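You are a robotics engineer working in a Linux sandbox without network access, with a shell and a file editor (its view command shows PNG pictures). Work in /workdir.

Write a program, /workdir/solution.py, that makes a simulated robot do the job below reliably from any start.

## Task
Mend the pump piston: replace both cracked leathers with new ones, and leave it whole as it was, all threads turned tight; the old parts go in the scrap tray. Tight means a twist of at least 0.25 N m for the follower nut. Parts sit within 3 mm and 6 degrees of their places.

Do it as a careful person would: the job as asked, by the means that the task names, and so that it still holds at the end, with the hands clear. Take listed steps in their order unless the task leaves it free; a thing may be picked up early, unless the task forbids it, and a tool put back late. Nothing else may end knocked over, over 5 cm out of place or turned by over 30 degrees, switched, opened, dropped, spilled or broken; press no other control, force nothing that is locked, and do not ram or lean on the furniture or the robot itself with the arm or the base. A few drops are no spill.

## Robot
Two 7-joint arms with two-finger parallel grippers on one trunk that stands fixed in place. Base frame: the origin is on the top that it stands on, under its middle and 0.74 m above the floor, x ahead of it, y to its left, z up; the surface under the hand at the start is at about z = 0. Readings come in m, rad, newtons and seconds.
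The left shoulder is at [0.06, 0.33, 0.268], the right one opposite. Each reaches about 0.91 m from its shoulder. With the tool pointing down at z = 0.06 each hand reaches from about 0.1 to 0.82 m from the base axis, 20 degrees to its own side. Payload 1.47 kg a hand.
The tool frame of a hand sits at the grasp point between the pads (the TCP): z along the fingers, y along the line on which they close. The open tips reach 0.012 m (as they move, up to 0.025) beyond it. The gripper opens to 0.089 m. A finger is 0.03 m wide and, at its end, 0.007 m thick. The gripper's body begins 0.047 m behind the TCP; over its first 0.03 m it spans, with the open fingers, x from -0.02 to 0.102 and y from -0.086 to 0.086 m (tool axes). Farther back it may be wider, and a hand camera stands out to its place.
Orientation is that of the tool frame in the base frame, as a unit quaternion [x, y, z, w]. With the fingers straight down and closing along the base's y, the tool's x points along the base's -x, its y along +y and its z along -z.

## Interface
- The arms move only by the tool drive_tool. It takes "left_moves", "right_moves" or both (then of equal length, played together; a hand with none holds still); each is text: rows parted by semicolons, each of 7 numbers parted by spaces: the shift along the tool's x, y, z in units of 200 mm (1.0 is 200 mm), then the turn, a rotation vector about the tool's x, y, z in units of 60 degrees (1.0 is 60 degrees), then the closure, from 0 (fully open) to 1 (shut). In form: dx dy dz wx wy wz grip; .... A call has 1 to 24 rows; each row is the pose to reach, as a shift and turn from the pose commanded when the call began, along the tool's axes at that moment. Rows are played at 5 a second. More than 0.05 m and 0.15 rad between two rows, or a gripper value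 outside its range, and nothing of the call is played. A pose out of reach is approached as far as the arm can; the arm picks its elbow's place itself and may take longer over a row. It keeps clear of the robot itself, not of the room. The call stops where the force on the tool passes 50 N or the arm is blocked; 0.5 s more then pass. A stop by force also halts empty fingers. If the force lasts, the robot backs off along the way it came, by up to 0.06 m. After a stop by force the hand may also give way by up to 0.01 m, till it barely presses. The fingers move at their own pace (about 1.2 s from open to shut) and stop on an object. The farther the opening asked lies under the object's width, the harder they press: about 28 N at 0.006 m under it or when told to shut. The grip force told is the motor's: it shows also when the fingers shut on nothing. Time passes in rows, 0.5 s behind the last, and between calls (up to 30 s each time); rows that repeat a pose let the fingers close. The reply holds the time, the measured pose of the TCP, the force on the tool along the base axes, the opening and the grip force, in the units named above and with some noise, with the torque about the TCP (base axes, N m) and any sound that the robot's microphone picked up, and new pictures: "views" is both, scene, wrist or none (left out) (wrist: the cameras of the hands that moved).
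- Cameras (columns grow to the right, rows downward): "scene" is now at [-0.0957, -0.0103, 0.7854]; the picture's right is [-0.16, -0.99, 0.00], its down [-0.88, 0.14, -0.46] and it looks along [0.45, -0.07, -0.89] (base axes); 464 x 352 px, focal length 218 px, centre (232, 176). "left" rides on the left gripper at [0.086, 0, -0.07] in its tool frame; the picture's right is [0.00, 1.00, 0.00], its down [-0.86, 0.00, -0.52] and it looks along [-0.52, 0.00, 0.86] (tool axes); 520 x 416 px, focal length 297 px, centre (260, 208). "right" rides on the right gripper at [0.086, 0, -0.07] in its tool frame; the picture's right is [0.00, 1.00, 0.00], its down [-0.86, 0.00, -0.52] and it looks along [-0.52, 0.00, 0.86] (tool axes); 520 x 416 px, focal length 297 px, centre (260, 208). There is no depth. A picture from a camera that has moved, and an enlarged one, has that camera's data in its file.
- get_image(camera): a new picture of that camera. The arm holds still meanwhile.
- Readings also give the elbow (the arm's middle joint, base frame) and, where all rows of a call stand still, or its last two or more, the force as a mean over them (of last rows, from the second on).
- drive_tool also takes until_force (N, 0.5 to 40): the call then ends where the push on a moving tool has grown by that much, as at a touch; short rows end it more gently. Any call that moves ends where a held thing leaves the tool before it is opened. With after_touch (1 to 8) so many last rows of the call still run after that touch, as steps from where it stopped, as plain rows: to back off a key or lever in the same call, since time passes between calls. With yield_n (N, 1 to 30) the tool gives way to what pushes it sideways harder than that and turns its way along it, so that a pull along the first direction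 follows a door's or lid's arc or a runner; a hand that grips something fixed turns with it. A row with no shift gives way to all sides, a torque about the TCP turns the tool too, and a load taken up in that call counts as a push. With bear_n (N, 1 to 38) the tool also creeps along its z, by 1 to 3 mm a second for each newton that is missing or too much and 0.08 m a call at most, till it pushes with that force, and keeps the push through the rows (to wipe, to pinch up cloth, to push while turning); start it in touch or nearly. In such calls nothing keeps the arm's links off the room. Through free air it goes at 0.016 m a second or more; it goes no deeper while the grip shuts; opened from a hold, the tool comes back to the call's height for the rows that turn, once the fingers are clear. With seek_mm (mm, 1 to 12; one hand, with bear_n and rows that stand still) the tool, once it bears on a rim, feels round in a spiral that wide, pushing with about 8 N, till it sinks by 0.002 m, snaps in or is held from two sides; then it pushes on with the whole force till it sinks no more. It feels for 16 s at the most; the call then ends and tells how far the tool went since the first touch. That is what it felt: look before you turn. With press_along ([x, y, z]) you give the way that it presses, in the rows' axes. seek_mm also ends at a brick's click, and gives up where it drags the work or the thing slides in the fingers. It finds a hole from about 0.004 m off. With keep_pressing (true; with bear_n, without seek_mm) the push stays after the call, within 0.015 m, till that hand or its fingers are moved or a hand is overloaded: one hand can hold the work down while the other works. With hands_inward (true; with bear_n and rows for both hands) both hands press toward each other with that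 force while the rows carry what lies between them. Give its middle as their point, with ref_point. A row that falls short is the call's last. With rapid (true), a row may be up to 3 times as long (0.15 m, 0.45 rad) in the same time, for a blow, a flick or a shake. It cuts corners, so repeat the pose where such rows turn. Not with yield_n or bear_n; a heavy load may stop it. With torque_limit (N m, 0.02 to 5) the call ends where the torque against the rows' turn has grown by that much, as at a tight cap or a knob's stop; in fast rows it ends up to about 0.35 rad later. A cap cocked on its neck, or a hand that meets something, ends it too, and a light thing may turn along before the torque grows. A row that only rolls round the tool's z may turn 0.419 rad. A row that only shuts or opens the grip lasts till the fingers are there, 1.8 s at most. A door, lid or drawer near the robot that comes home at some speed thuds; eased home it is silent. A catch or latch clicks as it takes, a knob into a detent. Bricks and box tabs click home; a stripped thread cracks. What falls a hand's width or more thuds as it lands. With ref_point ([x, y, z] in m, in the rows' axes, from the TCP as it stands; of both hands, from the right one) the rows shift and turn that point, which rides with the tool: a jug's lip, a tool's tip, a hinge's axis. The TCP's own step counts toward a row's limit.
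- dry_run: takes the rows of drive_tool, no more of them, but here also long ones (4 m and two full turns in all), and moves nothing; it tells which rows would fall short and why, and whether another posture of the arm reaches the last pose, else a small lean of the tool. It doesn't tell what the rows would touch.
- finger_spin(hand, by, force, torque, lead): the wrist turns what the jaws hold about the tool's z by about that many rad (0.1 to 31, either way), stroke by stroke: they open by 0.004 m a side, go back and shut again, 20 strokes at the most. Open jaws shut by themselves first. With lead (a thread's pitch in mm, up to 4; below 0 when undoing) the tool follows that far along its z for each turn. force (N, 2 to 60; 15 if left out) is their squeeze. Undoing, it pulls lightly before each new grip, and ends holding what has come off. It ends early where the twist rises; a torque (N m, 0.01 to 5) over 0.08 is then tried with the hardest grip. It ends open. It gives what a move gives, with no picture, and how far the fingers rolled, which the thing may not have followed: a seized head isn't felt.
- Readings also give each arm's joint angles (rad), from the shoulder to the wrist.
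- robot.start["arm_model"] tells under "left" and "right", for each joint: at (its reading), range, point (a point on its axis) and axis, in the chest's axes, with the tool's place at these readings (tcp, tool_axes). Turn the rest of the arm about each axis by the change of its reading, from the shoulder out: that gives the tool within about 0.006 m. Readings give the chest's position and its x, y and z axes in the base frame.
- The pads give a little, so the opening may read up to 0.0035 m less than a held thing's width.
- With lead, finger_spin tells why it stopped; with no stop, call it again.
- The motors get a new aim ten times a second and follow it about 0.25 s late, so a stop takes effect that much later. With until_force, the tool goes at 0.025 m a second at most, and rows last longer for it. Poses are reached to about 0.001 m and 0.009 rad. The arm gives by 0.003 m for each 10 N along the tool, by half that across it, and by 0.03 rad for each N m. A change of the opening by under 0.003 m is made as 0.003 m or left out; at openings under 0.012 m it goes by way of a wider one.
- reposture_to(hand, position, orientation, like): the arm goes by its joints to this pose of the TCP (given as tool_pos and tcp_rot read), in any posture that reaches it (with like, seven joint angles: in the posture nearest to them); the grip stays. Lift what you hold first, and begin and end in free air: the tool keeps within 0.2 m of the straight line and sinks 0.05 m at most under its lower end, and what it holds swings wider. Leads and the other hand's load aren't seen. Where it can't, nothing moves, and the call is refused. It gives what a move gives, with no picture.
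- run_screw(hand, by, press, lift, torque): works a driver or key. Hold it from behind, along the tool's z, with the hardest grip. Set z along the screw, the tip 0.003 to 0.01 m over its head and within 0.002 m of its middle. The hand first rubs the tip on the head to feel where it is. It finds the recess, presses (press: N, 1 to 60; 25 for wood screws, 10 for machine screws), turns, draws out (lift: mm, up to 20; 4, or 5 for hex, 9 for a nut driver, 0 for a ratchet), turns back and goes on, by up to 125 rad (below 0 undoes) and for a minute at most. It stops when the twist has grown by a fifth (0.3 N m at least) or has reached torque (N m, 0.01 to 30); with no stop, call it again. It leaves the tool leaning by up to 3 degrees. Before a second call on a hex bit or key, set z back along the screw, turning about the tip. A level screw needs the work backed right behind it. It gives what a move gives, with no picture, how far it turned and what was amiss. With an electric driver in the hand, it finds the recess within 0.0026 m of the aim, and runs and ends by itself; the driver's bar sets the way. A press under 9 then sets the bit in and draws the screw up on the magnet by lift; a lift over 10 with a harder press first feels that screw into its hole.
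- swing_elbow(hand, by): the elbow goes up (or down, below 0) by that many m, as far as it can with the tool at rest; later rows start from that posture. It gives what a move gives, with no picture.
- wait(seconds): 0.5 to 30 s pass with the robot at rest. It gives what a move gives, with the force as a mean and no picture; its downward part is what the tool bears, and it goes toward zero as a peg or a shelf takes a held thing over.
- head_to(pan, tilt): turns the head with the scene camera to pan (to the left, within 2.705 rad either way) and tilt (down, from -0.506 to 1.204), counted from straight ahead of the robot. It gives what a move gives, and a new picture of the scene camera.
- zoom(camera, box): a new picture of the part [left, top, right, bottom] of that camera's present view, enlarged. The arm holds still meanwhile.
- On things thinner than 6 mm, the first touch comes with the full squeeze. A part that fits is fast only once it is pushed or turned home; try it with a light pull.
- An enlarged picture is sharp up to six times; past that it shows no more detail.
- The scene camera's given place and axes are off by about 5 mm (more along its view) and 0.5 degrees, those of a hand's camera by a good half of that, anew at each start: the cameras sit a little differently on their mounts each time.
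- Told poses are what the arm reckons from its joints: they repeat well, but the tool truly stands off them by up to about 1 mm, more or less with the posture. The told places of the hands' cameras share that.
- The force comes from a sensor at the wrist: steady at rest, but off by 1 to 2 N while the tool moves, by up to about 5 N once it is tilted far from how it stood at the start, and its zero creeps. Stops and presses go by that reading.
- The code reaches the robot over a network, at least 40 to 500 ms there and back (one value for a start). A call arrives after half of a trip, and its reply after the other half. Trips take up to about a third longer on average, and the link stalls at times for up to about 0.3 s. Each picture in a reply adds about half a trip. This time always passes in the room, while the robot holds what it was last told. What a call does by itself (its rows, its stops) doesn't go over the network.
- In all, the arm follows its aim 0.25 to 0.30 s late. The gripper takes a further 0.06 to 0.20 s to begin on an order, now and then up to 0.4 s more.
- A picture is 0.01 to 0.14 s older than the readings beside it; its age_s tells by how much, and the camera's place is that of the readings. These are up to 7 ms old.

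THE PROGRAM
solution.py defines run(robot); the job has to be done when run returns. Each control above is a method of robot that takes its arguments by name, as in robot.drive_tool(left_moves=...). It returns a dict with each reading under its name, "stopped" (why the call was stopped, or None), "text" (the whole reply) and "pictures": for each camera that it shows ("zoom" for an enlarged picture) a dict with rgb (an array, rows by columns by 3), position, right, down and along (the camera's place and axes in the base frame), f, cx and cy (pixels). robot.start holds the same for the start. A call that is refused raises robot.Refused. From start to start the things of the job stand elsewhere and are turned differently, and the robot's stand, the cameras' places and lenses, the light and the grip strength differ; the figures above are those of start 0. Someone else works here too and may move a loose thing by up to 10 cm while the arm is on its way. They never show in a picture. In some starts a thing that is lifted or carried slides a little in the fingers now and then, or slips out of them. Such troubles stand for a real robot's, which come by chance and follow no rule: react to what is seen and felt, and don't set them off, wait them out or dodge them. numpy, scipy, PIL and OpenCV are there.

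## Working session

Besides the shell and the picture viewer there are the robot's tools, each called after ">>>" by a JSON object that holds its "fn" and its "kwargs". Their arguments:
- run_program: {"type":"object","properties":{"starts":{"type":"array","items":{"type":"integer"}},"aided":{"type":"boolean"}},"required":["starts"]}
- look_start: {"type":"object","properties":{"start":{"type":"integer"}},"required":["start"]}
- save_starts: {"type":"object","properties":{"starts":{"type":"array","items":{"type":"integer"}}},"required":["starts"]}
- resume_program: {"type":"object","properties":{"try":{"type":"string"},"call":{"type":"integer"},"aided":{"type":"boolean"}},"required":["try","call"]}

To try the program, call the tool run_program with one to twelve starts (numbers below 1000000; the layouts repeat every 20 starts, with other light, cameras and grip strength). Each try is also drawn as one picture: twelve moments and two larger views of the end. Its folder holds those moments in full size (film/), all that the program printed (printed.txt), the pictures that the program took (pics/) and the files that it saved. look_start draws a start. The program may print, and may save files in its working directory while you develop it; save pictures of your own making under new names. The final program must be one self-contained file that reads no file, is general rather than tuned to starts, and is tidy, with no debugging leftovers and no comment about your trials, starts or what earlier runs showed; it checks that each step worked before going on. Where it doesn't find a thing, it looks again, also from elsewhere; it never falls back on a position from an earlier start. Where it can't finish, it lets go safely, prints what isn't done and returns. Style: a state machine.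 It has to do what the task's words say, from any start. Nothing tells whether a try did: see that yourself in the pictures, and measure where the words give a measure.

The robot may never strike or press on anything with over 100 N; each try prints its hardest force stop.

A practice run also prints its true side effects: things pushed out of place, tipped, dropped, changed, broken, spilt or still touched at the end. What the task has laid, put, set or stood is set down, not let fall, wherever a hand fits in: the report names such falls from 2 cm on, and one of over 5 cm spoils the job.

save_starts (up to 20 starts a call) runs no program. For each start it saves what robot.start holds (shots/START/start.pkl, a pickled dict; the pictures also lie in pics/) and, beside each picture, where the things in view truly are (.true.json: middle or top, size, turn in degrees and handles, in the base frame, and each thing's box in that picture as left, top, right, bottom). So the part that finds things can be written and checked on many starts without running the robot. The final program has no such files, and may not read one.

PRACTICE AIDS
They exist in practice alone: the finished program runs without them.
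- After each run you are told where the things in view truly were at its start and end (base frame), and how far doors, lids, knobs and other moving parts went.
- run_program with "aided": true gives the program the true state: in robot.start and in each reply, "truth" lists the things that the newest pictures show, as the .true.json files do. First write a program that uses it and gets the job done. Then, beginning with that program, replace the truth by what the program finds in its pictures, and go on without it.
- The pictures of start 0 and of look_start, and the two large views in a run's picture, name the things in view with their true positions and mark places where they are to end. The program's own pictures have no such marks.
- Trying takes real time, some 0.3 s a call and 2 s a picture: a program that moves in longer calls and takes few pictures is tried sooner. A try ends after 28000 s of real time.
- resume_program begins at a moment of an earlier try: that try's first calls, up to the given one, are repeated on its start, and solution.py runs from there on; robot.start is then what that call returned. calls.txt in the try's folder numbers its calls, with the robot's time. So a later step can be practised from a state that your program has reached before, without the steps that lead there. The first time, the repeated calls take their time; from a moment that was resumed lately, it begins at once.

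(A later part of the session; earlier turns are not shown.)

```bash
cd /workdir && cat src/a_head.py src/b_vision.py
```

```text
"""Mend the pump piston.

The follower nut comes off, the two cracked leathers go to the scrap tray, the stack is
built up again (leather, spacer, leather, nut) and the nut is turned tight.
Lengths are in m and angles in rad, in the base frame unless said otherwise.
"""
import itertools
from dataclasses import dataclass, replace
from functools import partial

import cv2
import numpy as np
from scipy.ndimage import map_coordinates
from scipy.optimize import least_squares
from scipy.spatial.transform import Rotation

UP = np.array([0.0, 0.0, 1.0])
MM = 0.001


# ------------------------------------------------------------------ the things of the job

@dataclass(frozen=True)
class Shape:
    """A ring, told by its rims as (radius, depth under the top face), from the top down."""
    outer: tuple
    inner: tuple
    post: float = 0.0           # how far the stud stands out of its hole

    @property
    def radius(self):
        return max(radius for radius, _ in self.outer)

    @property
    def height(self):
        return self.outer[-1][1]


def shape_in_mm(outer, inner):
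    return Shape(*(tuple((r * MM, d * MM) for r, d in rims) for rims in (outer, inner)))


LEATHER = shape_in_mm([(22.7, 0), (25.4, 16)], [(10.3, 0), (10.3, 4)])
UPTURNED = shape_in_mm([(25.4, 0), (22.7, 16)], [(22.9, 0), (20.5, 12), (10.3, 12), (10.3, 16)])   # a leather, cup up
SPACER = shape_in_mm([(19.9, 0), (21.5, 1.6), (21.0, 27)], [(10.4, 0), (10.4, 27)])
NUT = shape_in_mm([(20.1, 0), (20.8, 16)], [(10.25, 0), (10.25, 16)])
NUT_ON_STUD = shape_in_mm([(20.1, 0)], [(10.25, 0), (8.4, 4), (6.0, 4)])

STUD_RADIUS, STUD_TOP = 0.0099, 0.147
SEATS = (0.104, 0.131, 0.135, 0.151)    # top faces on the piston: leather, spacer, leather, nut
TRAY_FLOOR = 0.004
TIGHTEN_TO = 0.40                       # N m, safely over the 0.25 that is asked for


class Trouble(Exception):
    """A step did not work as it should."""


class OutOfReach(Trouble):
    """An arm cannot get somewhere from the posture that it is in."""


# ------------------------------------------------------------------ seeing

class View:
    """A picture and its camera. Colours are log brightness, log red/green and log green/blue."""

    def __init__(self, picture, position=None):
        self.logs = np.log(np.asarray(picture['rgb'], np.float32)[..., :3] + 12)
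        red, green, blue = np.moveaxis(self.logs, 2, 0)
        self.colour = np.dstack([self.logs.mean(2), red - green, green - blue])
        self.position = np.array(picture['position'] if position is None else position, float)
        self.axes = np.array([picture['right'], picture['down'], picture['along']], float)
        self.f = picture['f']
        self.middle = np.array([picture['cx'], picture['cy']]) - 0.5
        self.size = np.array(self.logs.shape[1::-1])

    def project(self, points):
        local = (np.asarray(points) - self.position) @ self.axes.T
        return self.middle + self.f * local[..., :2] / np.maximum(local[..., 2:], 0.01)

    def shows(self, points):
        pixels = self.project(points)
        return np.all((pixels >= 0) & (pixels <= self.size - 1), axis=-1)

    def scale_at(self, point):
        """Pixels to the metre at that point."""
        return self.f / max((point - self.position) @ self.axes[2], 0.03)

    def box_round(self, point, half):
        """The part of the picture that shows so much to each side of a point."""
        reach = np.clip(half * self.scale_at(point) / self.size[1], 0.09, 0.5) * self.size
        middle = np.clip(self.project(point), reach, self.size - reach)
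        return [int(round(edge)) for edge in (*(middle - reach), *(middle + reach))]

    def sample(self, image, points):
        """The image's values at these points; zero where the picture does not reach."""
        column, row = np.moveaxis(np.rint(self.project(points)).astype(int), -1, 0)
        inside = (column >= 0) & (column < self.size[0]) & (row >= 0) & (row < self.size[1])
        values = image[row * inside, column * inside]
        return values * (inside if image.ndim == 2 else inside[..., None])

    def flatten(self, image, xs, ys, z):
        """The image as it lies on the level plane at height z, x along the rows."""
        grid = np.stack(np.broadcast_arrays(xs[:, None], ys[None, :], z), -1)
        pixels = self.project(grid).astype(np.float32)
        flat = cv2.remap(image, pixels[..., 0], pixels[..., 1], cv2.INTER_LINEAR,
                         borderMode=cv2.BORDER_REPLICATE)
        return flat, self.shows(grid)

    def balance(self, around):
        """Count colours from that of the table top round this place."""
        steps = np.linspace(-0.2, 0.2, 41)
        flat, shown = self.flatten(self.colour, around[0] + steps, around[1] + steps, 0.0)
        pool = flat[shown] if shown.sum() > 50 else self.colour.reshape(-1, 3)
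        plain = (pool[:, 0] > np.percentile(pool[:, 0], 90) - 0.7) & (np.abs(pool[:, 1] - 0.08) < 0.2)
        self.table = np.median(pool[plain] if plain.any() else pool, axis=0)
        self.colour = self.colour - self.table
        return self


def ramp(value, zero, one):
    return np.clip((value - zero) / (one - zero), 0, 1)


def orange(colour):
    return ramp(colour[..., 1], 0.12, 0.24) * ramp(colour[..., 2], 0.05, 0.15) \
        * ramp(colour[..., 2] - colour[..., 1], 0.22, 0.10)


def brass(colour):
    return ramp(colour[..., 2], 0.15, 0.30) * ramp(colour[..., 2] - colour[..., 1], 0.0, 0.15)


def grey(colour):
    return ramp(colour[..., 1], 0.16, 0.08) * ramp(colour[..., 1], -0.22, -0.14) * ramp(colour[..., 2], 0.12, 0.02)


def dark(colour):
    return ramp(colour[..., 0], -0.3, -0.6) * grey(colour)


def green(colour):
    return ramp(colour[..., 1], -0.08, -0.17)


def white(colour):
    return ramp(colour[..., 0], 0.05, 0.3) * ramp(np.abs(colour[..., 1]), 0.25, 0.15)


def unlike_table(colour):
    return np.maximum(ramp(np.abs(colour[..., 1:]).sum(-1), 0.04, 0.10), ramp(colour[..., 0], -0.6, -0.9))


def edge_field(image, blur):
    """Strength and way of the edges, as the cosine and sine of twice the gradient's angle."""
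    smooth = cv2.GaussianBlur(image, (0, 0), blur)
    along_x, along_y = (cv2.Sobel(smooth, cv2.CV_32F, *order) for order in ((1, 0), (0, 1)))
    xx, yy, xy = (along_x ** 2).sum(2), (along_y ** 2).sum(2), (along_x * along_y).sum(2)
    power = xx + yy
    return np.dstack([xx - yy, 2 * xy]) / (power + 6 * np.median(power) + 1e-4)[..., None]


def visible_rims(shape, eye):
    """Points of a ring's rims that are seen from eye, and points a little farther round."""
    points, onward = [], []
    for rims, side in ((shape.outer, 1), (shape.inner, -1)):
        for radius, depth in rims:
            angle = np.linspace(0, 2 * np.pi, int(24 + 2000 * radius), endpoint=False)
            ring, beside = (np.stack(np.broadcast_arrays(radius * np.cos(a), radius * np.sin(a), -depth), -1)
                            for a in (angle, angle + 0.01))
            seen = np.ones(len(ring), bool)
            for other, level in rims:
                if level < depth:
                    crossing = ring + (eye - ring) * (depth - level) / (eye[2] + depth)
                    seen &= side * (np.hypot(crossing[:, 0], crossing[:, 1]) - other) > 0.6 * MM
            if shape.post > 0:
                for share in np.linspace(0, 1, 12):
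                    crossing = ring + (eye - ring) * (depth + share * shape.post) / (eye[2] + depth)
                    seen &= np.hypot(crossing[:, 0], crossing[:, 1]) > STUD_RADIUS
            points.append(ring[seen])
            onward.append(beside[seen])
    away = np.hypot(eye[0], eye[1])
    if eye[2] < 0.55 * away:            # from the side its flanks show as two lines
        depth = np.arange(2 * MM, shape.height, 1.5 * MM)
        radius = np.interp(depth, *np.transpose(shape.outer)[::-1])
        for way in (1, -1):
            angle = np.arctan2(eye[1], eye[0]) + way * np.arccos(min(shape.radius / away, 1))
            points.append(np.stack([radius * np.cos(angle), radius * np.sin(angle), -depth], -1))
            onward.append(points[-1] - 0.2 * MM * UP)
    return np.concatenate(points), np.concatenate(onward)


def unit(vector):
    return vector / np.maximum(np.linalg.norm(vector, axis=-1, keepdims=True), 1e-12)


def tilt_onto(start, end):
    """The least turn that takes one direction to another."""
    hinge = np.cross(start, end)
    if np.linalg.norm(hinge) < 1e-9:
        hinge = np.cross(start, [0.6, 0.8, 0.0])
    return Rotation.from_rotvec(unit(hinge) * np.arccos(np.clip(np.dot(start, end), -1, 1)))


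@dataclass
class Fit:
    shape: Shape
    top: np.ndarray
    axis: np.ndarray
    support: float
    colour: np.ndarray


def fit_ring(view, shape, top, axis, freedoms):
    """Fit a ring's rims to a picture.

    top is the middle of its top face and axis stands out of that face. Each freedom is
    (shift, turn, reach, step): a way in which the ring may lie off, and how far to search.
    """
    frame = tilt_onto(UP, axis)
    shifts, turns = (np.array([freedom[k] for freedom in freedoms], float) for k in (0, 1))
    scale = view.scale_at(top)

    def pose(amounts):
        return top + amounts @ shifts, Rotation.from_rotvec(amounts @ turns) * frame

    def rims_at(amounts):
        origin, turn = pose(amounts)
        return visible_rims(shape, turn.inv().apply(view.position - origin))

    def pixels(amounts, points):
        origin, turn = pose(amounts)
        return view.project(origin[..., None, :] + points @ np.swapaxes(turn.as_matrix(), -1, -2))

    def across(amounts, rims):
        spots = pixels(amounts, rims[0])
        return spots, unit(pixels(amounts, rims[1]) - spots)[..., ::-1] * [1, -1]

    def agreement(edges, amounts, rims):
        spots, normal = across(amounts, rims)
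        column, row = np.moveaxis(np.clip(np.rint(spots), 0, view.size - 1).astype(int), -1, 0)
        found = edges[row, column]
        return found[..., 0] * (normal[..., 0] ** 2 - normal[..., 1] ** 2) \
            + found[..., 1] * 2 * normal[..., 0] * normal[..., 1]

    coarse = edge_field(view.logs, max(0.8, 0.45 * MM * scale))
    grid = np.array(list(itertools.product(*(np.arange(-round(reach / step), round(reach / step) + 1) * step
                                             for _, _, reach, step in freedoms))))
    rims = rims_at(np.zeros(len(freedoms)))
    scores = np.concatenate([agreement(coarse, batch, rims).mean(-1)
                             for batch in np.array_split(grid, 1 + len(grid) // 1500)])
    amounts = grid[np.argmax(scores)]

    blur = max(0.7, 0.14 * MM * scale)
    smooth = np.moveaxis(cv2.GaussianBlur(view.logs, (0, 0), blur), 2, 0)
    steps = np.array([freedom[3] for freedom in freedoms])
    for window in np.maximum(np.array([1.2, 0.8, 0.5, 0.35]) * MM * scale, 1.5):
        rims = rims_at(amounts)
        spots, normal = across(amounts, rims)
        offsets = np.linspace(-window, window, 25)
        line = spots[:, None] + offsets[None, :, None] * normal[:, None]
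        rise = sum((map_coordinates(channel, (line + 0.7 * normal[:, None]).T[::-1], order=1, mode='nearest')
                    - map_coordinates(channel, (line - 0.7 * normal[:, None]).T[::-1], order=1, mode='nearest')) ** 2
                   for channel in smooth).T ** 0.5
        peak = np.argmax(rise, axis=1)
        strength = rise.max(1)
        weight = np.sqrt(strength / (strength + 0.05)) * (peak > 0) * (peak < len(offsets) - 1)
        edge = spots + offsets[peak, None] * normal
        before = amounts

        def misfit(change):
            gaps = ((pixels(before + change * steps, rims[0]) - edge) * normal).sum(1)
            return np.concatenate([weight * gaps / (0.25 * window), 0.3 * change])

        amounts = before + steps * least_squares(misfit, np.zeros(len(steps)), loss='cauchy', diff_step=None).x

    origin, turn = pose(amounts)
    support = agreement(edge_field(view.logs, 1.3 * blur), amounts, rims_at(amounts)).mean()
    angle = np.linspace(0, 2 * np.pi, 60)
    face = origin + turn.apply(0.74 * shape.outer[0][0] * np.stack([np.cos(angle), np.sin(angle), 0 * angle], -1))
    return Fit(shape, origin, turn.apply(UP), float(support), view.sample(view.colour, face))


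def shift(way, reach, step=MM):
    return way, (0, 0, 0), reach, step


def tilt(hinge, reach, step=0.06):
    return (0, 0, 0), hinge, reach, step


def sliding(reach):
    return [shift((1, 0, 0), reach), shift((0, 1, 0), reach)]


def fit_tumbled(view, shapes, centre):
    """Fit a ring that may lie in any way, with its centre within about 0.02 m of the line of sight to that point."""
    scale, spot = view.scale_at(centre), view.project(centre)
    shrink = min(1.0, 1 / (MM * scale))
    edges = edge_field(cv2.resize(view.logs, None, fx=shrink, fy=shrink, interpolation=cv2.INTER_AREA), 1.0)
    edges = cv2.copyMakeBorder(edges, 60, 60, 60, 60, cv2.BORDER_CONSTANT)
    column, row = np.clip(np.rint((spot + 0.5) * shrink - 0.5).astype(int), 0, np.array(edges.shape[1::-1]) - 121)
    edges = edges[row:row + 121, column:column + 121]
    facing = tilt_onto(UP, unit(view.position - centre))
    guesses = []
    for shape, k in itertools.product(shapes, range(400)):
        slope, bearing = np.arccos(1 - (k + 0.5) / 400), 2.39996 * k        # an even spread over half a sphere
        axis = facing.apply([np.sin(slope) * np.cos(bearing), np.sin(slope) * np.sin(bearing), np.cos(slope)])
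        top, turn = centre + shape.height / 2 * axis, tilt_onto(UP, axis)
        points, onward = (view.project(top + turn.apply(rim))
                          for rim in visible_rims(shape, turn.inv().apply(view.position - top)))
        twice = 2 * np.arctan2(*(onward - points).T[::-1])
        pattern = np.zeros((77, 77, 2), np.float32)
        cells = np.clip(np.rint((points - spot) * shrink).astype(int) + 38, 0, 76)
        np.add.at(pattern, (cells[:, 1], cells[:, 0]), -np.stack([np.cos(twice), np.sin(twice)], -1) / len(points))
        _, score, _, best = cv2.minMaxLoc(cv2.matchTemplate(edges, pattern, cv2.TM_CCORR))
        guesses.append((score, shape, top + (np.array(best) - 22) / (shrink * scale) @ view.axes[:2], axis))
    fits = []
    for _, shape, top, axis in sorted(guesses, key=lambda guess: -guess[0]):
        if len(fits) < 5 and all(fit.shape is not shape or fit.axis @ axis < 0.96 for fit in fits):
            hinges = tilt_onto(UP, axis).as_matrix().T[:2]
            depth = 0.02 * np.linalg.norm(top - view.position)
            fit = fit_ring(view, shape, top, axis, [*(shift(way, MM) for way in view.axes[:2]),
                                                    shift(unit(top - view.position), 2 * depth, depth),
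                                                    *(tilt(hinge, 0.06) for hinge in hinges)])
            fits.append(fit)
    return max(fits, key=lambda fit: fit.support)
```

```bash
cd /workdir && cat src/c_find.py src/d_arm.py
```

```text
class Overhead:
    """A picture as it lies on a level plane, for a search round one place."""
    CELL = 1.5 * MM
    ROW, COLUMN = np.mgrid[-28:29, -28:29] * CELL
    DISTANCE = np.hypot(ROW, COLUMN)

    def __init__(self, view, z, around, reach):
        steps = np.arange(-reach - 0.03, reach + 0.03, self.CELL)
        self.xs, self.ys, self.z = around[0] + steps, around[1] + steps, z
        self.within = np.hypot(steps[:, None], steps[None, :]) <= reach
        self.logs, self.shown = view.flatten(view.logs, self.xs, self.ys, z)
        self.colour, _ = view.flatten(view.colour, self.xs, self.ys, z)

    def mean_over(self, image, mask, factor=1.0):
        return cv2.filter2D((image * self.shown).astype(np.float32), -1, (mask * factor / mask.sum()).astype(np.float32))

    def mean_between(self, image, inner, outer):
        return self.mean_over(image, (self.DISTANCE >= inner) & (self.DISTANCE < outer))

    def peaks(self, score, least, count):
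        score, places = score * self.within, []
        while len(places) < count and score.max() > least:
            i, j = np.unravel_index(np.argmax(score), score.shape)
            places.append(np.array([self.xs[i], self.ys[j], self.z]))
            score[max(i - 12, 0):i + 13, max(j - 12, 0):j + 13] = 0
        return places

    def rings(self, shape, tint):
        """Likely places of a level ring whose top face lies in the plane, the best first."""
        edges, twice = edge_field(self.logs, 0.8), 2 * np.arctan2(self.ROW, self.COLUMN)
        hole, face = shape.inner[0][0], shape.outer[0][0]
        roundness = 0
        for radius in (hole, (face + shape.radius) / 2):
            rim = np.exp(-((self.DISTANCE - radius) / self.CELL) ** 2)
            roundness += self.mean_over(edges[..., 0], rim, np.cos(twice)) + self.mean_over(edges[..., 1], rim, np.sin(twice))
        tinted = self.mean_between(tint(self.colour), 0.0122, face - 2 * MM)
        return self.peaks(np.maximum(roundness, 0) / 2 * tinted, 0.12, 6)

    def patches(self, tint):
        """Places of patches of that tint and of about a part's size, the clearest first."""
        tinted = tint(self.colour) * unlike_table(self.colour)
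        return self.peaks(self.mean_between(tinted, 0, 0.021) - self.mean_between(tinted, 0.030, 0.042), 0.25, 30)


@dataclass
class Placing:
    """Where a thing stands on the table, and how well a picture bears that out."""
    x: float
    y: float
    yaw: float
    score: float = 1.0

    def to_base(self, points):
        return Rotation.from_euler('z', self.yaw).apply(points) + [self.x, self.y, 0]

    def to_own(self, points):
        return Rotation.from_euler('z', -self.yaw).apply(np.asarray(points) - [self.x, self.y, 0])


def fit_outline(view, image, outline, start, reach, swing, step):
    """Place a flat quadrilateral so that the image is high just inside it and low just outside."""
    corners = np.array(outline, float)
    sides = np.roll(corners, -1, 0) - corners
    inward = unit(np.roll(sides, -1, 0))
    along = np.linspace(0.1, 0.9, 9)[:, None, None]
    lever = np.abs(corners[:, :2]).max()
    best = start
    while True:
        inside, outside = ((corners + along * sides + way * 0.8 * step * inward).reshape(-1, 3) for way in (1, -1))
        spread = np.arange(-round(reach / step), round(reach / step) + 1) * step
        places = np.stack(np.meshgrid(best.x + spread, best.y + spread, [0.0]), -1).reshape(-1, 1, 3)
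        tried = []
        for yaw in best.yaw + np.linspace(-swing, swing, 2 * int(np.ceil(swing * lever / step)) + 1):
            turn = Rotation.from_euler('z', yaw)
            contrast = view.sample(image, places + turn.apply(inside)) - view.sample(image, places + turn.apply(outside))
            scores = (contrast * view.shows(places + turn.apply(outside))).mean(1)
            tried.append(Placing(*places[np.argmax(scores), 0, :2], yaw, scores.max()))
        best = max(tried, key=lambda placing: placing.score)
        if step < 2.5 * MM or step * view.scale_at(best.to_base(corners).mean(0)) < 2.0:
            return best
        reach, swing, step = 1.5 * step, 1.5 * step / lever, step / 2


def level_outline(length, width, z):
    return [(a * length / 2, b * width / 2, z) for a, b in ((-1, -1), (1, -1), (1, 1), (-1, 1))]


TRAY_RIM = level_outline(0.160, 0.110, 0.028)
PLATE_TOP = level_outline(0.140, 0.080, 0.010)
LEAFLET_SHEET = [(0, -0.21, 0), (0.134, -0.21, 0.265), (0.134, 0.21, 0.265), (0, 0.21, 0)]


# ------------------------------------------------------------------ moving

DOWN = Rotation.from_quat([0, 1, 0, 0])
FULL_GAP = 0.0889
TRAVEL_HEIGHTS = (0.22, 0.27, 0.34, 0.40)   # of the TCP
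ELBOW_OUT = (1.15, -0.7, -0.31, 1.51, -0.27, 2.29, -1.4)    # a posture that leaves the other arm most room


def wrap(angle):
    return (angle + np.pi) % (2 * np.pi) - np.pi


def pointing_down(yaw, lean=0.0):
    return Rotation.from_euler('z', yaw) * DOWN * Rotation.from_euler('y', lean)


def tip_length(gap):
    """How far the finger tips stand out beyond the TCP at this opening."""
    return np.interp(gap, (0.018, 0.036, 0.053, 0.071, 0.089), (0.0255, 0.0247, 0.0226, 0.0188, 0.0125))


@dataclass
class Pose:
    position: np.ndarray
    turn: Rotation

    @property
    def yaw(self):
        _, _, z, w = (self.turn * DOWN.inv()).as_quat()
        return wrap(2 * np.arctan2(z, w))

    @property
    def slant(self):
        return (Rotation.from_euler('z', -self.yaw) * self.turn * DOWN.inv()).as_rotvec()

    def raised(self, by):
        return Pose(self.position + by * UP, self.turn)

    def at_height(self, z):
        return self.raised(z - self.position[2])

    def is_near(self, other, distance, angle):
        return np.linalg.norm(self.position - other.position) < distance \
            and (self.turn.inv() * other.turn).magnitude() < angle

    def to_base(self, points):
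        return self.position + self.turn.apply(points)

    def to_tool(self, points):
        return self.turn.inv().apply(points - self.position)


def between(start, end, swing, shares):
    """Poses along the straight line, the yaw changing by swing on the way."""
    yaw, first, last = start.yaw, start.slant, end.slant
    return [Pose(start.position + share * (end.position - start.position),
                 Rotation.from_euler('z', yaw + share * swing)
                 * Rotation.from_rotvec(first + share * (last - first)) * DOWN) for share in shares]


class Arm:
    """One arm with its hand and its camera."""

    def __init__(self, robot, side):
        self.robot, self.side = robot, side
        self.outward = 1 if side == 'left' else -1
        self.read(robot.start)
        self.closure = 1 - min(self.gap, FULL_GAP) / FULL_GAP
        self.model = {key: np.array(value, float) for key, value in robot.start['arm_model'][side].items()}
        self.chest = np.array(robot.start['chest position'])
        picture = robot.start['pictures'][side]
        self.lens = View(picture, self.pose.to_tool(np.array(picture['position'])))
        self.lens.axes = self.pose.turn.inv().apply(self.lens.axes)
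        self.mount_error = np.zeros(6)
        self.table_colour = np.zeros(3)
        self.parked = False
        self.overhead = self.pose       # where the hand last was at a travelling height
        self.missed = []                # goals that it fell short of

    def read(self, reply):
        def reading(name):
            return np.array(reply[f'{self.side}_{name}'], float)

        self.pose = Pose(reading('tool_pos'), Rotation.from_quat(reading('tcp_rot')))
        self.gap = float(reading('finger_gap'))
        self.force, self.torque = reading('contact_force'), reading('ft_torque')
        self.joints = reading('joint angles')
        return reply

    def rows(self, poses):
        """The poses as rows for drive_tool; turns run on past half a circle without a jump."""
        rows, last = [], np.array([0.0, 0.0, 0.0, 1.0])
        for pose in poses:
            quaternion = (self.pose.turn.inv() * pose.turn).as_quat()
            last = quaternion if quaternion @ last >= 0 else -quaternion
            turn = unit(last[:3]) * 2 * np.arctan2(np.linalg.norm(last[:3]), last[3])
            numbers = [*self.pose.to_tool(pose.position) / 0.2, *turn / np.radians(60), self.closure]
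            rows.append(' '.join(f'{number:.5f}' for number in numbers))
        return {f'{self.side}_moves': '; '.join(rows)}

    def drive(self, poses, **options):
        self.parked = False
        if self.pose.position[2] > TRAVEL_HEIGHTS[0] - 5 * MM:
            self.overhead = self.pose
        return self.read(self.robot.drive_tool(**self.rows(poses), **options))['stopped']

    def tool_at(self, joints):
        model = self.model
        position, turn = model['tcp'], Rotation.from_matrix(model['tool_axes'].T)
        for point, axis, change in reversed(list(zip(model['point'], model['axis'], joints - model['at']))):
            step = Rotation.from_rotvec(axis * change)
            position, turn = point + step.apply(position - point), step * turn
        return Pose(position + self.chest, turn)

    def bearing(self, pose):
        """The direction from the shoulder to a pose, seen from above."""
        x, y, _ = pose.position - self.model['point'][0]
        return np.arctan2(y, x)

    def upright_posture(self, pose):
        """The joint angles that reach a pose with the elbow in the upright plane through hand and shoulder."""
        bearing = self.bearing(pose)
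        guess = [-self.outward * bearing, 0, 0, 1.6, 0, 1.4, wrap(self.outward * (pose.yaw - bearing) - np.pi)]

        def misfit(joints):
            tool = self.tool_at(joints)
            return [*100 * (tool.position - pose.position), *20 * (tool.turn.inv() * pose.turn).as_rotvec(), joints[2]]

        return least_squares(misfit, guess).x

    def wrist_at(self, pose):
        """About where the last joint will stand at this pose."""
        turn = pose.yaw - self.pose.yaw - self.bearing(pose) + self.bearing(self.pose)
        return wrap(self.joints[-1] + self.outward * turn)

    def swing(self, start, end):
        """The change of yaw between two poses that keeps the last joint off its ends."""
        change, carried = wrap(end.yaw - start.yaw), self.bearing(end) - self.bearing(start)
        if abs(change - carried) < 0.3:
            return change
        return carried + self.outward * (self.wrist_at(end) - self.wrist_at(start))

    def sweep(self, start, route, stride):
        """Poses along a route, a stride apart at most; 1 rad of yaw counts as 0.1 m."""
        poses = []
        for first, last in zip([start, *route], route):
            swing = self.swing(first, last)
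            count = 1 + int(max(np.linalg.norm(last.position - first.position), 0.1 * abs(swing)) / stride)
            poses += between(first, last, swing, np.arange(1, count + 1) / count)
        return poses

    def can_follow(self, route):
        try:
            return 'every row is in reach' in self.robot.dry_run(**self.rows(self.sweep(self.pose, route, 0.18)))['text']
        except self.robot.Refused:
            return False

    def glide(self, goal, step, **options):
        """Go straight to goal in rows of that step at most. Returns why it stopped, if it did."""
        for _ in range(12):
            swing = self.swing(self.pose, goal)
            turn = abs(swing) + np.linalg.norm(goal.slant - self.pose.slant)
            needed = max(np.linalg.norm(goal.position - self.pose.position) / step, turn / 0.13, 1)
            ease = [0.3, 0.65] if needed > 2 and step > 0.01 else []
            lengths = np.cumsum([*ease, *[1] * int(np.ceil(needed - 2 * sum(ease))), *ease[::-1]])
            poses = between(self.pose, goal, swing, lengths / lengths[-1])
            stopped = self.drive(poses[:22], **options)
            if stopped or len(poses) <= 22:
                return stopped
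        return 'it gets no nearer'

    def move(self, goal, step=0.035, **options):
        stopped = self.glide(goal, step, **options)
        if stopped:
            raise Trouble(stopped.split(';')[0])
        if not self.pose.is_near(goal, 6 * MM, 0.06):
            self.missed.append(goal)
            raise OutOfReach(f'the {self.side} arm fell short of its goal')

    def settle(self, goal, within=0.3 * MM):
        """Work off the little that a move leaves over."""
        for _ in range(4):
            miss = goal.position - self.pose.position
            if np.hypot(miss[0], miss[1]) < within and abs(miss[2]) < 2.5 * within:
                return
            self.move(goal)

    def open_to(self, gap):
        self.closure = float(np.clip(1 - gap / FULL_GAP, 0, 1))
        self.drive([self.pose] * 2)

    def shut(self):
        self.closure = 1.0
        self.drive([self.pose] * 3)

    def spin(self, **options):
        reply = self.read(self.robot.finger_spin(hand=self.side, **options))
        self.closure = 1 - min(self.gap, FULL_GAP) / FULL_GAP
        return reply['stopped'] or ''

    def draw_back(self):
        """Gently up to a travelling height: straight up, or else the way that the hand came down."""
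        for goal in (self.pose.at_height(TRAVEL_HEIGHTS[0]), self.overhead):
            if self.pose.position[2] < TRAVEL_HEIGHTS[0] - 5 * MM:
                self.glide(goal, 5 * MM, until_force=15)

    def climb(self):
        """Up to where the arm has free air all round."""
        if self.pose.position[2] < 0.33:
            self.glide(self.pose.at_height(0.33), 0.035)
        x, y, z = self.pose.position
        self.glide(Pose(np.array([np.clip(x, 0.25, 0.33), y, max(z, 0.40)]), self.pose.turn), 0.04)

    def reposture(self, goal, like):
        try:
            self.read(self.robot.reposture_to(hand=self.side, position=goal.position.tolist(),
                                              orientation=goal.turn.as_quat().tolist(), like=list(map(float, like))))
        except self.robot.Refused:
            self.glide(goal, 0.04)

    def straighten(self):
        """Bring the elbow upright again: long moves and turns let the arm's posture wander."""
        self.climb()
        goal = Pose(self.pose.position, pointing_down(1.6 * self.outward))
        self.reposture(goal, self.upright_posture(goal))

    def park(self):
        """Up and out to its own side, clear of the work and of the scene camera's view."""
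        if not self.parked:
            rest = Pose(np.array([0.25, 0.32 * self.outward, 0.55]), pointing_down(self.outward))
            self.climb()
            self.glide(Pose(rest.position, self.pose.turn), 0.04)
            self.reposture(rest, ELBOW_OUT)
            self.parked = True

    def view_of(self, picture):
        """A picture of the hand's camera, placed by the tool's reading and the camera's learnt mount."""
        view = View(picture)
        self.pose = Pose(self.pose.position, Rotation.from_matrix(view.axes.T @ self.lens.axes))
        position, axes = remount(self.lens.position, self.lens.axes, self.mount_error)
        view.position, view.axes = self.pose.to_base(position), self.pose.turn.apply(axes)
        return view

    def look(self):
        view = self.view_of(self.robot.get_image(camera=self.side)['pictures'][self.side])
        self.table_colour = view.balance(self.pose.position).table
        return view

    def look_closely(self, point, half=0.04):
        box = self.lens.box_round(self.pose.to_tool(point), half)
        view = self.view_of(self.robot.zoom(camera=self.side, box=box)['pictures']['zoom'])
        view.colour -= self.table_colour
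        return view


def remount(position, axes, error):
    """A camera's place and axes, put right by a shift and a turn in its own axes."""
    return position + error[:3] @ axes, Rotation.from_rotvec(error[3:]).as_matrix().T @ axes


def hand_points(gap):
    """Points on the outside of the fingers, the gripper and its camera, in the tool frame."""
    tip, half = tip_length(gap), gap / 2
    flank = ((tip, half), (tip, half + 0.007), (tip - 0.012, half + 0.011), (tip - 0.025, half + 0.014),
             (tip - 0.040, half + 0.020), (-0.035, half + 0.035))
    points = [(x, way * y, z) for z, y in flank for way in (1, -1) for x in (-0.015, 0, 0.015)]
    blocks = (((-0.015, 0.015), half + 0.047, (-0.09, -0.05)),      # knuckles
              ((-0.032, 0.032), 0.053, (-0.10, -0.044)),            # gripper
              ((-0.043, 0.043), 0.053, (-0.22, -0.11)),             # wrist
              ((-0.062, 0.105), 0.018, (-0.135, -0.075)),           # fittings
              ((0.075, 0.105), 0.016, (-0.075, -0.063)))            # camera
    for xs, y, zs in blocks:
        points += itertools.product(*(np.linspace(low, high, 2 + int((high - low) / 0.022)) for low, high in (xs, (-y, y), zs)))
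    return np.array(points)


def box_distance(points, placing, length, width, top, at=(0, 0)):
    x, y, z = placing.to_own(points).T
    beyond = np.abs(x - at[0]) - length / 2, np.abs(y - at[1]) - width / 2, z - top
    return np.linalg.norm(np.maximum(beyond, 0), axis=0)


def post_distance(points, middle, radius, top):
    beyond = np.linalg.norm(points[:, :2] - middle[:2], axis=1) - radius, points[:, 2] - top
    return np.linalg.norm(np.maximum(beyond, 0), axis=0)
```

```bash
cd /workdir && cat src/e_bench.py; head -c 14000 src/f_job.py
```

```text
# ------------------------------------------------------------------ what is known of the table

@dataclass(eq=False)
class Part:
    name: str
    shape: Shape                # as it lies
    tint: object                # how like its own colour a pixel is
    grip_depth: float           # of the finger tips under its top face
    scrap: bool = False
    missing: bool = False
    fallen: bool = False        # it may lie in any way
    top: np.ndarray = None      # middle of the top face, where it was last seen
    axis: tuple = (0, 0, 1)     # stands out of the top face

    @property
    def width(self):
        return 2 * self.shape.radius

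    @property
    def centre(self):
        return self.top - self.shape.height / 2 * np.array(self.axis)

    @property
    def is_leather(self):
        return self.shape in (LEATHER, UPTURNED)

    def stand_at(self, top):
        self.top, self.axis, self.missing, self.fallen = top, UP, False, False

    def turn_over(self):
        """Count the other face as the top one."""
        self.top, self.axis = 2 * self.centre - self.top, -self.axis
        self.shape = {LEATHER: UPTURNED, UPTURNED: LEATHER}.get(self.shape, self.shape)

    def face_for(self, turn):
        """The face that a hand turned so takes as the top one, as its middle and its axis."""
        if not self.is_leather and turn.apply([0.6, 0, -0.8]) @ self.axis < 0:
            return 2 * self.centre - self.top, -self.axis
        return self.top, self.axis


class Bench:
    """The things on the table, as far as the pictures have shown them."""

    def __init__(self):
        self.leaflet = self.tray = self.plate = self.stud = None
        self.old = [Part(f'{which} cracked leather', LEATHER, dark, 14 * MM, scrap=True) for which in ('lower', 'upper')]
        self.new = [Part(f'{which} new leather', LEATHER, orange, 13.5 * MM, missing=True) for which in ('lower', 'upper')]
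        self.spacer = Part('spacer', SPACER, grey, 21 * MM)
        self.nut = Part('follower nut', NUT, brass, 13 * MM)
        self.parts = [*self.old, *self.new, self.spacer, self.nut]
        self.stack = [self.old[0], self.spacer, self.old[1], self.nut]
        self.mended = [self.new[0], self.spacer, self.new[1], self.nut]
        self.held = None
        self.scrapped = []

    @property
    def stripped(self):
        return not any(part.scrap for part in self.stack)

    def lost(self):
        return next((part for part in self.parts if part.missing), None)

    def lose(self, part, near):
        part.top, part.axis, part.missing, part.fallen = np.append(near[:2], part.shape.height), UP, True, True
        self.held = None
        self.scrapped = [other for other in self.scrapped if other is not part]

    def loose(self):
        return [part for part in self.parts if part is not self.held and part not in self.stack and not part.missing]

    def place_piston(self, x, y, yaw):
        self.plate, self.stud = Placing(x, y, yaw), np.array([x, y, STUD_TOP])
        for part, seat in zip(self.stack, SEATS):
            part.stand_at(self.on_axis(seat))

    def on_axis(self, z):
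        return np.array([self.stud[0], self.stud[1], z])

    def next_seat(self, part):
        """The height of a part's top face when it has been slid on: the nut stays on top of the thread."""
        return SEATS[len(self.stack)] + (6 * MM if part is self.nut else 0.0)

    def round_stud(self, shape, top):
        """The shape as it looks at that place: on the piston the stud hides some of it."""
        on_piston = np.linalg.norm(top[:2] - self.stud[:2]) < 5 * MM
        return replace(shape, post=STUD_TOP - top[2]) if on_piston else shape

    def floor_at(self, point):
        in_tray = np.all(np.abs(self.tray.to_own(point)[:2]) < (0.08, 0.055))
        return TRAY_FLOOR if in_tray else 0.0

    def clearance(self, points, apart_from=None):
        """How near these points come to anything that stands on the table."""
        distances = [post_distance(points, part.centre, part.shape.radius + 4 * MM * part.fallen,
                                   part.centre[2] + part.shape.radius if part.fallen else part.top[2])
                     for part in self.loose() if part is not apart_from]
        if self.plate:
            distances += [box_distance(points, self.plate, 0.140, 0.080, 0.012),
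                          box_distance(points, self.plate, 0.090, 0.058, 0.045),
                          post_distance(points, self.stud, 0.026, self.stack[-1].top[2] if self.stack else SEATS[0]),
                          post_distance(points, self.stud, 0.015, STUD_TOP)]
        if self.tray:
            for way in (1, -1):
                distances += [box_distance(points, self.tray, 0.160, 0.005, 0.028, (0, way * 0.0525)),
                              box_distance(points, self.tray, 0.005, 0.110, 0.028, (way * 0.0775, 0))]
        if self.leaflet:
            x, _, z = self.leaflet.to_own(points).T
            before_sheet = 0.9 * (-x) + 0.42 * z
            distances.append(np.maximum(before_sheet, box_distance(points, self.leaflet, 0.2, 0.42, 0.268, (0.1, 0))) - 0.008)
        else:
            distances.append(points[:, 2] - 0.27)
        return min(distance.min() for distance in distances)

    def sheet_mask(self, view):
        """Zero where the leaflet is in the picture: its drawings are no parts."""
        mask = np.ones(view.size[::-1], np.float32)
        if self.leaflet:
            corners = view.project(self.leaflet.to_base(LEAFLET_SHEET))
            cv2.fillConvexPoly(mask, np.rint(corners).astype(np.int32), 0)
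        return mask

    def find_leaflet(self, view):
        found = fit_outline(view, white(view.colour), LEAFLET_SHEET, Placing(0.35, 0, 0), 0.4, 1.4, 0.02)
        if found.score > 0.3:
            self.leaflet = found

    def find_tray(self, view):
        start, reach = (self.tray, 0.13) if self.tray else (Placing(0.3, 0, 0), 0.6)
        found = fit_outline(view, green(view.colour), TRAY_RIM, start, reach, np.pi / 2, 0.016)
        floor = found.to_base([(x, y, 0.02) for x in np.linspace(-0.07, 0.07, 9) for y in np.linspace(-0.045, 0.045, 7)])
        if found.score < 0.45 or view.sample(green(view.colour), floor).mean() < 0.45:
            return False
        found.yaw = start.yaw + wrap(2 * (found.yaw - start.yaw)) / 2
        for part in self.scrapped:
            part.top = found.to_base(self.tray.to_own(part.top))
        self.tray = found
        return True

    def find_piston(self, view):
        plate = fit_outline(view, orange(view.colour) * self.sheet_mask(view), PLATE_TOP,
                            Placing(0.3, 0, 0), 0.5, np.pi / 2, 0.012)
        nuts = self.rings(view, NUT_ON_STUD, brass, SEATS[-1], (plate.x, plate.y), 0.03) if plate.score > 0.35 else []
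        if nuts:
            self.place_piston(*nuts[0].top[:2], plate.yaw)

    def rings(self, view, shape, tint, z, around, reach):
        """The level rings of one kind that a picture shows, the clearest first."""
        off_sheet = self.sheet_mask(view)
        fits = [fit_ring(view, shape, place, UP, sliding(3 * MM))
                for place in Overhead(view, z, around, reach).rings(shape, tint) if view.sample(off_sheet, place) > 0]
        return sorted((fit for fit in fits if is_like(fit, tint)), key=lambda fit: -fit.support)

    def is_taken(self, point, part):
        """Whether another loose part is known to lie there."""
        return any(np.linalg.norm(point[:2] - other.centre[:2]) < 0.025 for other in self.loose()
                   if other is not part and (other.tint is part.tint or part.fallen))

    def find_level(self, view, part, reach):
        """Look round its last place for a part that lies level on the table."""
        if not part.missing:
            fit = fit_ring(view, part.shape, part.top, UP, sliding(12 * MM))
            if is_like(fit, part.tint):
                part.top = fit.top
                return True
        around = self.stud if part.top is None else part.top
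        for fit in self.rings(view, part.shape, part.tint, part.shape.height, around, reach):
            if not self.is_taken(fit.top, part) and np.linalg.norm(fit.top[:2] - self.stud[:2]) > 0.03:
                part.stand_at(fit.top)
                return True
        return False

    def likely_places(self, view, part, reach):
        """Where a part that may lie in any way could have its centre, the likeliest first."""
        off_sheet = self.sheet_mask(view)
        places = [place for place in Overhead(view, 0.014, part.top, reach).patches(part.tint)
                  if view.sample(off_sheet, place) > 0 and not self.is_taken(place, part)]
        places = places[:4] + [self.stud] * (part.missing and part.fallen)
        return [place for place in [part.centre] * (not part.missing) + places if view.shows(place)]

    def find_tumbled(self, view, part, place):
        """Look in a close picture for a part that may lie in any way."""
        fit = fit_tumbled(view, (LEATHER, UPTURNED) if part.is_leather else (part.shape,), place)
        if not is_like(fit, part.tint) or self.is_taken(fit.top, part):
            return False
        lowest = min(fit.top[2] - depth * fit.axis[2] - radius * np.hypot(*fit.axis[:2]) for radius, depth in fit.shape.outer)
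        above = lowest - self.floor_at(fit.top)
        sight = fit.top - view.position
        part.top = fit.top - sight * above / sight[2] if above < 0.012 else fit.top
        part.shape, part.axis, part.missing, part.fallen = fit.shape, fit.axis, False, True
        if part.axis[2] < {LEATHER: -0.35, UPTURNED: 0.35}.get(part.shape, 0.0):
            part.turn_over()
        return True

    def is_in_tray(self, view, part):
        return self.floor_at(part.top) > 0 and green(view.sample(view.colour, disc(part.top, 0.022))).mean() < 0.5


def is_like(fit, tint):
    return fit.support > 0.5 and tint(fit.colour).mean() > 0.5


def disc(middle, radius):
    x, y = np.mgrid[-1:1:13j, -1:1:13j].reshape(2, -1)
    return middle + radius * np.stack([x, y, 0 * x], -1)[np.hypot(x, y) <= 1]


# ------------------------------------------------------------------ the job

APPROACH = 0.07         # from this height over its goal the hand goes straight down
LEEWAY = 6 * MM         # a goal has to be in reach this far to each side
YAWS = np.radians(np.arange(-180, 180, 15))
LEANS = (0.0, 0.2, -0.2, 0.35, -0.35)       # above zero the camera's side of the hand is up
MOST_TROUBLES = 20


class Job:
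    """The state machine. Each state does one step and checks it; what is known picks the next."""

    def __init__(self, robot):
        self.robot = robot
        self.arms = [Arm(robot, 'right'), Arm(robot, 'left')]
        self.arm = self.holder = None               # the arm that works on the piston, the arm that holds a part
        self.home_yaw = 0.0
        self.bench = Bench()
        self.held_top = self.held_axis = None       # the held part in the tool frame
        self.calibrated = self.tight = self.inspected = False

    def run(self):
        state, troubles = self.survey, 0
        for _ in range(150):
            try:
                state = state() or self.next_state()
            except (Trouble, self.robot.Refused) as trouble:
                print(f'{state.__name__}: {trouble}')
                state = self.regroup if isinstance(trouble, OutOfReach) else self.recover
                troubles += 1
            if state is None or troubles > MOST_TROUBLES:
                break
        self.finish()

    def next_state(self):
        bench = self.bench
        if self.arm is None:
            return self.survey
        if not self.calibrated:
            return self.calibrate
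        if bench.held:
            if bench.held.scrap:
                return self.scrap
            if bench.held.shape is UPTURNED and self.held_well():
                return self.turn_over
            return self.thread_on if bench.stripped and self.holder is self.arm and self.held_well() else self.lay_aside
        if bench.lost():
            return self.search
        if self.wanted():
            return self.fetch
        if not bench.stripped:
            return self.unscrew if bench.stack[-1] is bench.nut else self.pull_off
        if not self.tight:
            return self.tighten
        return None if self.inspected else self.inspect

    def wanted(self):
        """The loose part that has to be picked up next, if any."""
        bench = self.bench
        for part in bench.old:
            if part not in bench.stack and part not in bench.scrapped:
                return part
        return bench.mended[len(bench.stack)] if bench.stripped and len(bench.stack) < len(SEATS) else None

    # ---- ways for the hand

    def route(self, arm, goal, *then):
        """A clear way up, across and down to goal that the arm can follow, and on to the poses after it."""
        points = hand_points(arm.gap)
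        start = arm.pose
        hub = np.array([0.3, (start.position[1] + goal.position[1]) / 2, 0.0])
        for detour in (False, True):
            for height in TRAVEL_HEIGHTS:
                level = max(height, goal.position[2])
                across = [Pose(hub + level * UP, goal.turn)] * detour + [goal.at_height(level)]
                route = [start.at_height(max(level, start.position[2])), *across]
                swept = arm.sweep(route[0], route[1:], 0.025)
                if self.bench.clearance(np.concatenate([pose.to_base(points) for pose in swept])) > 0.025:
                    if arm.can_follow([*route, goal, *then]):
                        return [*route, goal]
                    break
        return None

    def follow(self, arm, route):
        for pose in route:
            if not arm.pose.is_near(pose, 3 * MM, 0.02):
                arm.move(pose)
                self.check_hold()

    def travel(self, arm, goal):
        self.make_way_for(arm)
        route = self.route(arm, goal)
        if route is None:
            raise OutOfReach('no way leads there')
        self.follow(arm, route)

    def make_way_for(self, arm):
        for other in self.arms:
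            if other is not arm:
                other.park()
        if arm and (arm.parked or abs(arm.joints[2]) > 0.9) and not self.bench.held:
            arm.straighten()

    def options(self, arm, poses, gap, apart_from=None):
        """Of the poses (as lopsidedness, yaw, lean, pose), those at which the hand has room, the handiest first."""
        points, options = hand_points(gap), []
        for lopsided, yaw, lean, pose in poses:
            hand = pose.to_base(points)
            room = min(self.bench.clearance(hand + rise * UP, apart_from) for rise in (0.0, APPROACH))
            wrist = abs(arm.wrist_at(pose))
            if room > 4 * MM and hand[:, 2].min() > 0 and wrist < 2.8:
                cost = 0.3 * abs(wrap(yaw - self.home_yaw)) + 10 * lopsided + 120 * max(0.0, 0.022 - room) \
                    + 2 * max(0.0, wrist - 2.2) + 3 * sum(pose.is_near(goal, 0.25, 0.4) for goal in arm.missed)
                options.append((cost, yaw, lean, pose))
        return sorted(options, key=lambda option: option[0])

    def plan(self, arm, options):
        """The first option that the arm can reach: its yaw, its lean and the way to above it."""
        for _, yaw, lean, pose in options:
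            square = [Pose(pose.position + LEEWAY * np.array([x, y, -0.7]), pose.turn)
                      for x, y in ((1, 1), (1, -1), (-1, -1), (-1, 1))]
            route = self.route(arm, pose.raised(APPROACH), *square, pose, pose.at_height(TRAVEL_HEIGHTS[0]))
            if route:
                return yaw, lean, route
        return None

    def gripping(self, part, yaw, lean=0.0):
        """The pose at which the fingers take a part across its width."""
        turn = pointing_down(yaw, lean)
        top, axis = part.face_for(turn)
        fingers = turn.apply(UP)
        sideways = fingers - (fingers @ axis) * axis
        depth = part.grip_depth - 0.015 * np.linalg.norm(sideways) - 3 * MM * part.fallen
        return Pose(top - depth * axis + 0.010 * sideways - tip_length(part.width) * fingers, turn)

    def grips(self, part):
        """The ways to take a loose part: the jaws close across its axis, and the hand can set it level afterwards."""
        for lean, yaw in itertools.product(LEANS + (0.5, -0.5, -0.65) * part.fallen, YAWS):
            turn = pointing_down(yaw, lean)
            x, y, z = turn.inv().apply(part.face_for(turn)[1])
            slant = np.arctan2(x, -z)
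            if abs(y) < 0.2 and -0.5 < slant < 1.2:
                yield abs(slant) + 2 * abs(y), yaw, lean, self.gripping(part, yaw, lean)

    def carrying(self, top, yaw, lean=0.0):
        """The pose at which the held part has its top face there, level but for the lean."""
        turn = pointing_down(yaw)
        turn = tilt_onto(turn.apply(self.held_axis), UP) * turn * Rotation.from_euler('y', lean)
        return Pose(top - turn.apply(self.held_top), turn).raised(self.bench.held.shape.radius * abs(np.sin(lean)))

    def placings(self, spot, yaws):
        """The ways to set the held part down on a spot."""
        top = spot + self.bench.held.shape.height * UP
        return ((abs(lean), yaw, lean, self.carrying(top, yaw, lean)) for lean in LEANS[:3] for yaw in yaws)

    def over_piston(self, z):
        return Pose(self.bench.on_axis(z), pointing_down(self.home_yaw))

    # ---- holding

    def grip(self, arm, part):
        arm.shut()
        if abs(arm.gap - part.width) > 4 * MM:
            raise Trouble(f'the fingers did not close on the {part.name}')
        self.take_hold(arm, part)

    def take_hold(self, arm, part):
        top, axis = part.face_for(arm.pose.turn)
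        self.bench.held, self.holder = part, arm
        self.held_top = arm.pose.to_tool(top) * [1, 0, 1]
        self.held_axis = unit(arm.pose.turn.inv().apply(axis) * [1, 0, 1])
        arm.closure = 1.0

    def has_dropped(self):
        return self.bench.held and self.holder.gap < self.bench.held.width - 8 * MM

    def check_hold(self):
        if self.has_dropped():
            raise Trouble(f'the {self.bench.held.name} has left the fingers')

    def measure_held(self):
        """See how the part lies in the fingers."""
        arm, part = self.holder, self.bench.held
        view = arm.look_closely(arm.pose.to_base(self.held_top - 6 * MM * self.held_axis))
        top, axis = arm.pose.to_base(self.held_top), arm.pose.turn.apply(self.held_axis)
        shape = self.bench.round_stud(part.shape, top)
        x, y, z = arm.pose.turn.as_matrix().T
        for reach in (1, 3):
            freedoms = [shift(x, reach * 5 * MM), shift(y, MM), shift(z, reach * 4 * MM, 1.3 * MM), tilt(y, reach * 0.15)]
            fit = fit_ring(view, shape, top, axis, freedoms)
            if fit.support > 0.42:
                self.held_top, self.held_axis = arm.pose.to_tool(fit.top), arm.pose.turn.inv().apply(fit.axis)
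                return
        self.check_hold()
        raise Trouble(f'the {part.name} is not seen in the fingers')

    def held_well(self):
        part = self.bench.held
        depth = tip_length(part.width) - self.held_top[2]
        return self.held_axis[2] < -np.cos(0.12) and abs(self.held_top[0]) < 7 * MM \
            and abs(depth - part.grip_depth) < 5.5 * MM

    def let_go(self):
        arm, part = self.holder, self.bench.held
        part.stand_at(arm.pose.to_base(self.held_top))
        arm.open_to(arm.gap + 9 * MM)
        self.bench.held = None

    def set_down(self, spot, yaw, lean):
        """Lower the held part till it stands on that spot, let go and draw back."""
        arm, part = self.holder, self.bench.held
        top = spot + part.shape.height * UP
        self.follow(arm, [self.carrying(top + 0.045 * UP, yaw, lean)])
        self.measure_held()
        goal = self.carrying(top, yaw, lean)
        stopped = arm.glide(goal.raised(8 * MM), 5 * MM, until_force=4) \
            or arm.glide(goal.raised(-12 * MM), 2 * MM, until_force=2)
        self.check_hold()
        if not stopped or arm.pose.position[2] - goal.position[2] > 7 * MM:
            raise Trouble(f'the {part.name} did not come to rest where it should')
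        self.let_go()
        part.top[2] = top[2]
        arm.move(arm.pose.raised(APPROACH), 0.015)

    # ---- looking

    def head_views(self, around):
        """The head's picture and enlarged parts of it, each with the means to enlarge a spot."""
        self.make_way_for(None)
        head = View(self.robot.head_to(pan=0.0, tilt=1.1)['pictures']['scene']).balance(around)

        def enlarge(point, half=0.05):
            view = View(self.robot.zoom(camera='scene', box=head.box_round(point, half))['pictures']['zoom'])
            view.colour -= head.table
            return view

        yield head, enlarge
        for side in (0, 0.25, -0.25):
            yield enlarge(np.array([around[0], around[1] + side, 0.03]), 0.27), enlarge

    def hand_views(self, around):
        """A hand's pictures from above one place after another, each with the means to enlarge a spot."""
        for ahead, side in ((0, 0), (-0.12, 0.12), (0.12, -0.12), (-0.12, -0.2), (0, 0.25), (0, -0.45), (0, 0.45)):
            place = np.array([max(around[0] + ahead, 0.18), around[1] + side, 0.36])
            arm = self.arms[int(place[1] > 0.3)]
            self.make_way_for(arm)
            route = self.route(arm, Pose(place, pointing_down(arm.outward * np.pi / 2, 0.5)))
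            if route:
                self.follow(arm, route)
                arm.open_to(FULL_GAP)
                yield arm.look(), partial(arm.look_closely, half=0.05)

    def views(self, around):
        return (view for view, _ in itertools.chain(self.head_views(around), self.hand_views(around)))

    def find_loose(self, part, view, enlarge, reach):
        bench = self.bench
        if not part.fallen and bench.find_level(view, part, reach):
            return True
        return any(bench.find_tumbled(enlarge(place), part, place) for place in bench.likely_places(view, part, reach))

    def sight_loose(self, arm, part):
        """Look at a loose part. Returns how far it lies from where it was thought to be."""
        before = part.centre
        if not arm.lens.shows(arm.pose.to_tool(before)):
            return 0.0
        if not self.find_loose(part, arm.look(), arm.look_closely, 0.14):
            part.missing = True
            raise Trouble(f'the {part.name} is not where it was')
        return np.linalg.norm(part.centre - before)

    def sight_on_piston(self, part, z, reach):
        """Look for a part on the stud near that height, and measure how high it stands."""
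        top = self.bench.on_axis(z)
        view = self.arm.look_closely(top)
        fit = fit_ring(view, self.bench.round_stud(part.shape, top), top, UP, [*sliding(MM), shift(UP, reach)])
        if fit.support < 0.42 or part.tint(fit.colour).mean() < 0.4:
            return False
        part.stand_at(self.bench.on_axis(fit.top[2]))
        return True

    def sight_nut(self):
        nut = self.bench.nut
        if not self.sight_on_piston(nut, nut.top[2], 0.012):
            self.bench.stack.remove(nut)
            self.bench.lose(nut, nut.top)
            raise Trouble('the nut is not seen on the piston')

    def is_bare(self, view, spot):
        colour = view.sample(view.colour, disc(spot, 0.04))
        return np.mean(np.abs(colour[:, 1:]).max(1) > 0.13) < 0.04 and np.mean(dark(colour)) < 0.3

    # ---- states: getting ready

    def survey(self):
        """Find the leaflet, the piston, the tray and the new leathers, and choose the arm."""
        bench, middle = self.bench, np.array([0.27, 0.0, 0.0])
        for view in self.views(middle):
            if not bench.leaflet:
                bench.find_leaflet(view)
            if not bench.tray:
                bench.find_tray(view)
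            if view.scale_at(middle) < 400:
                continue
            if not bench.plate:
                bench.find_piston(
```

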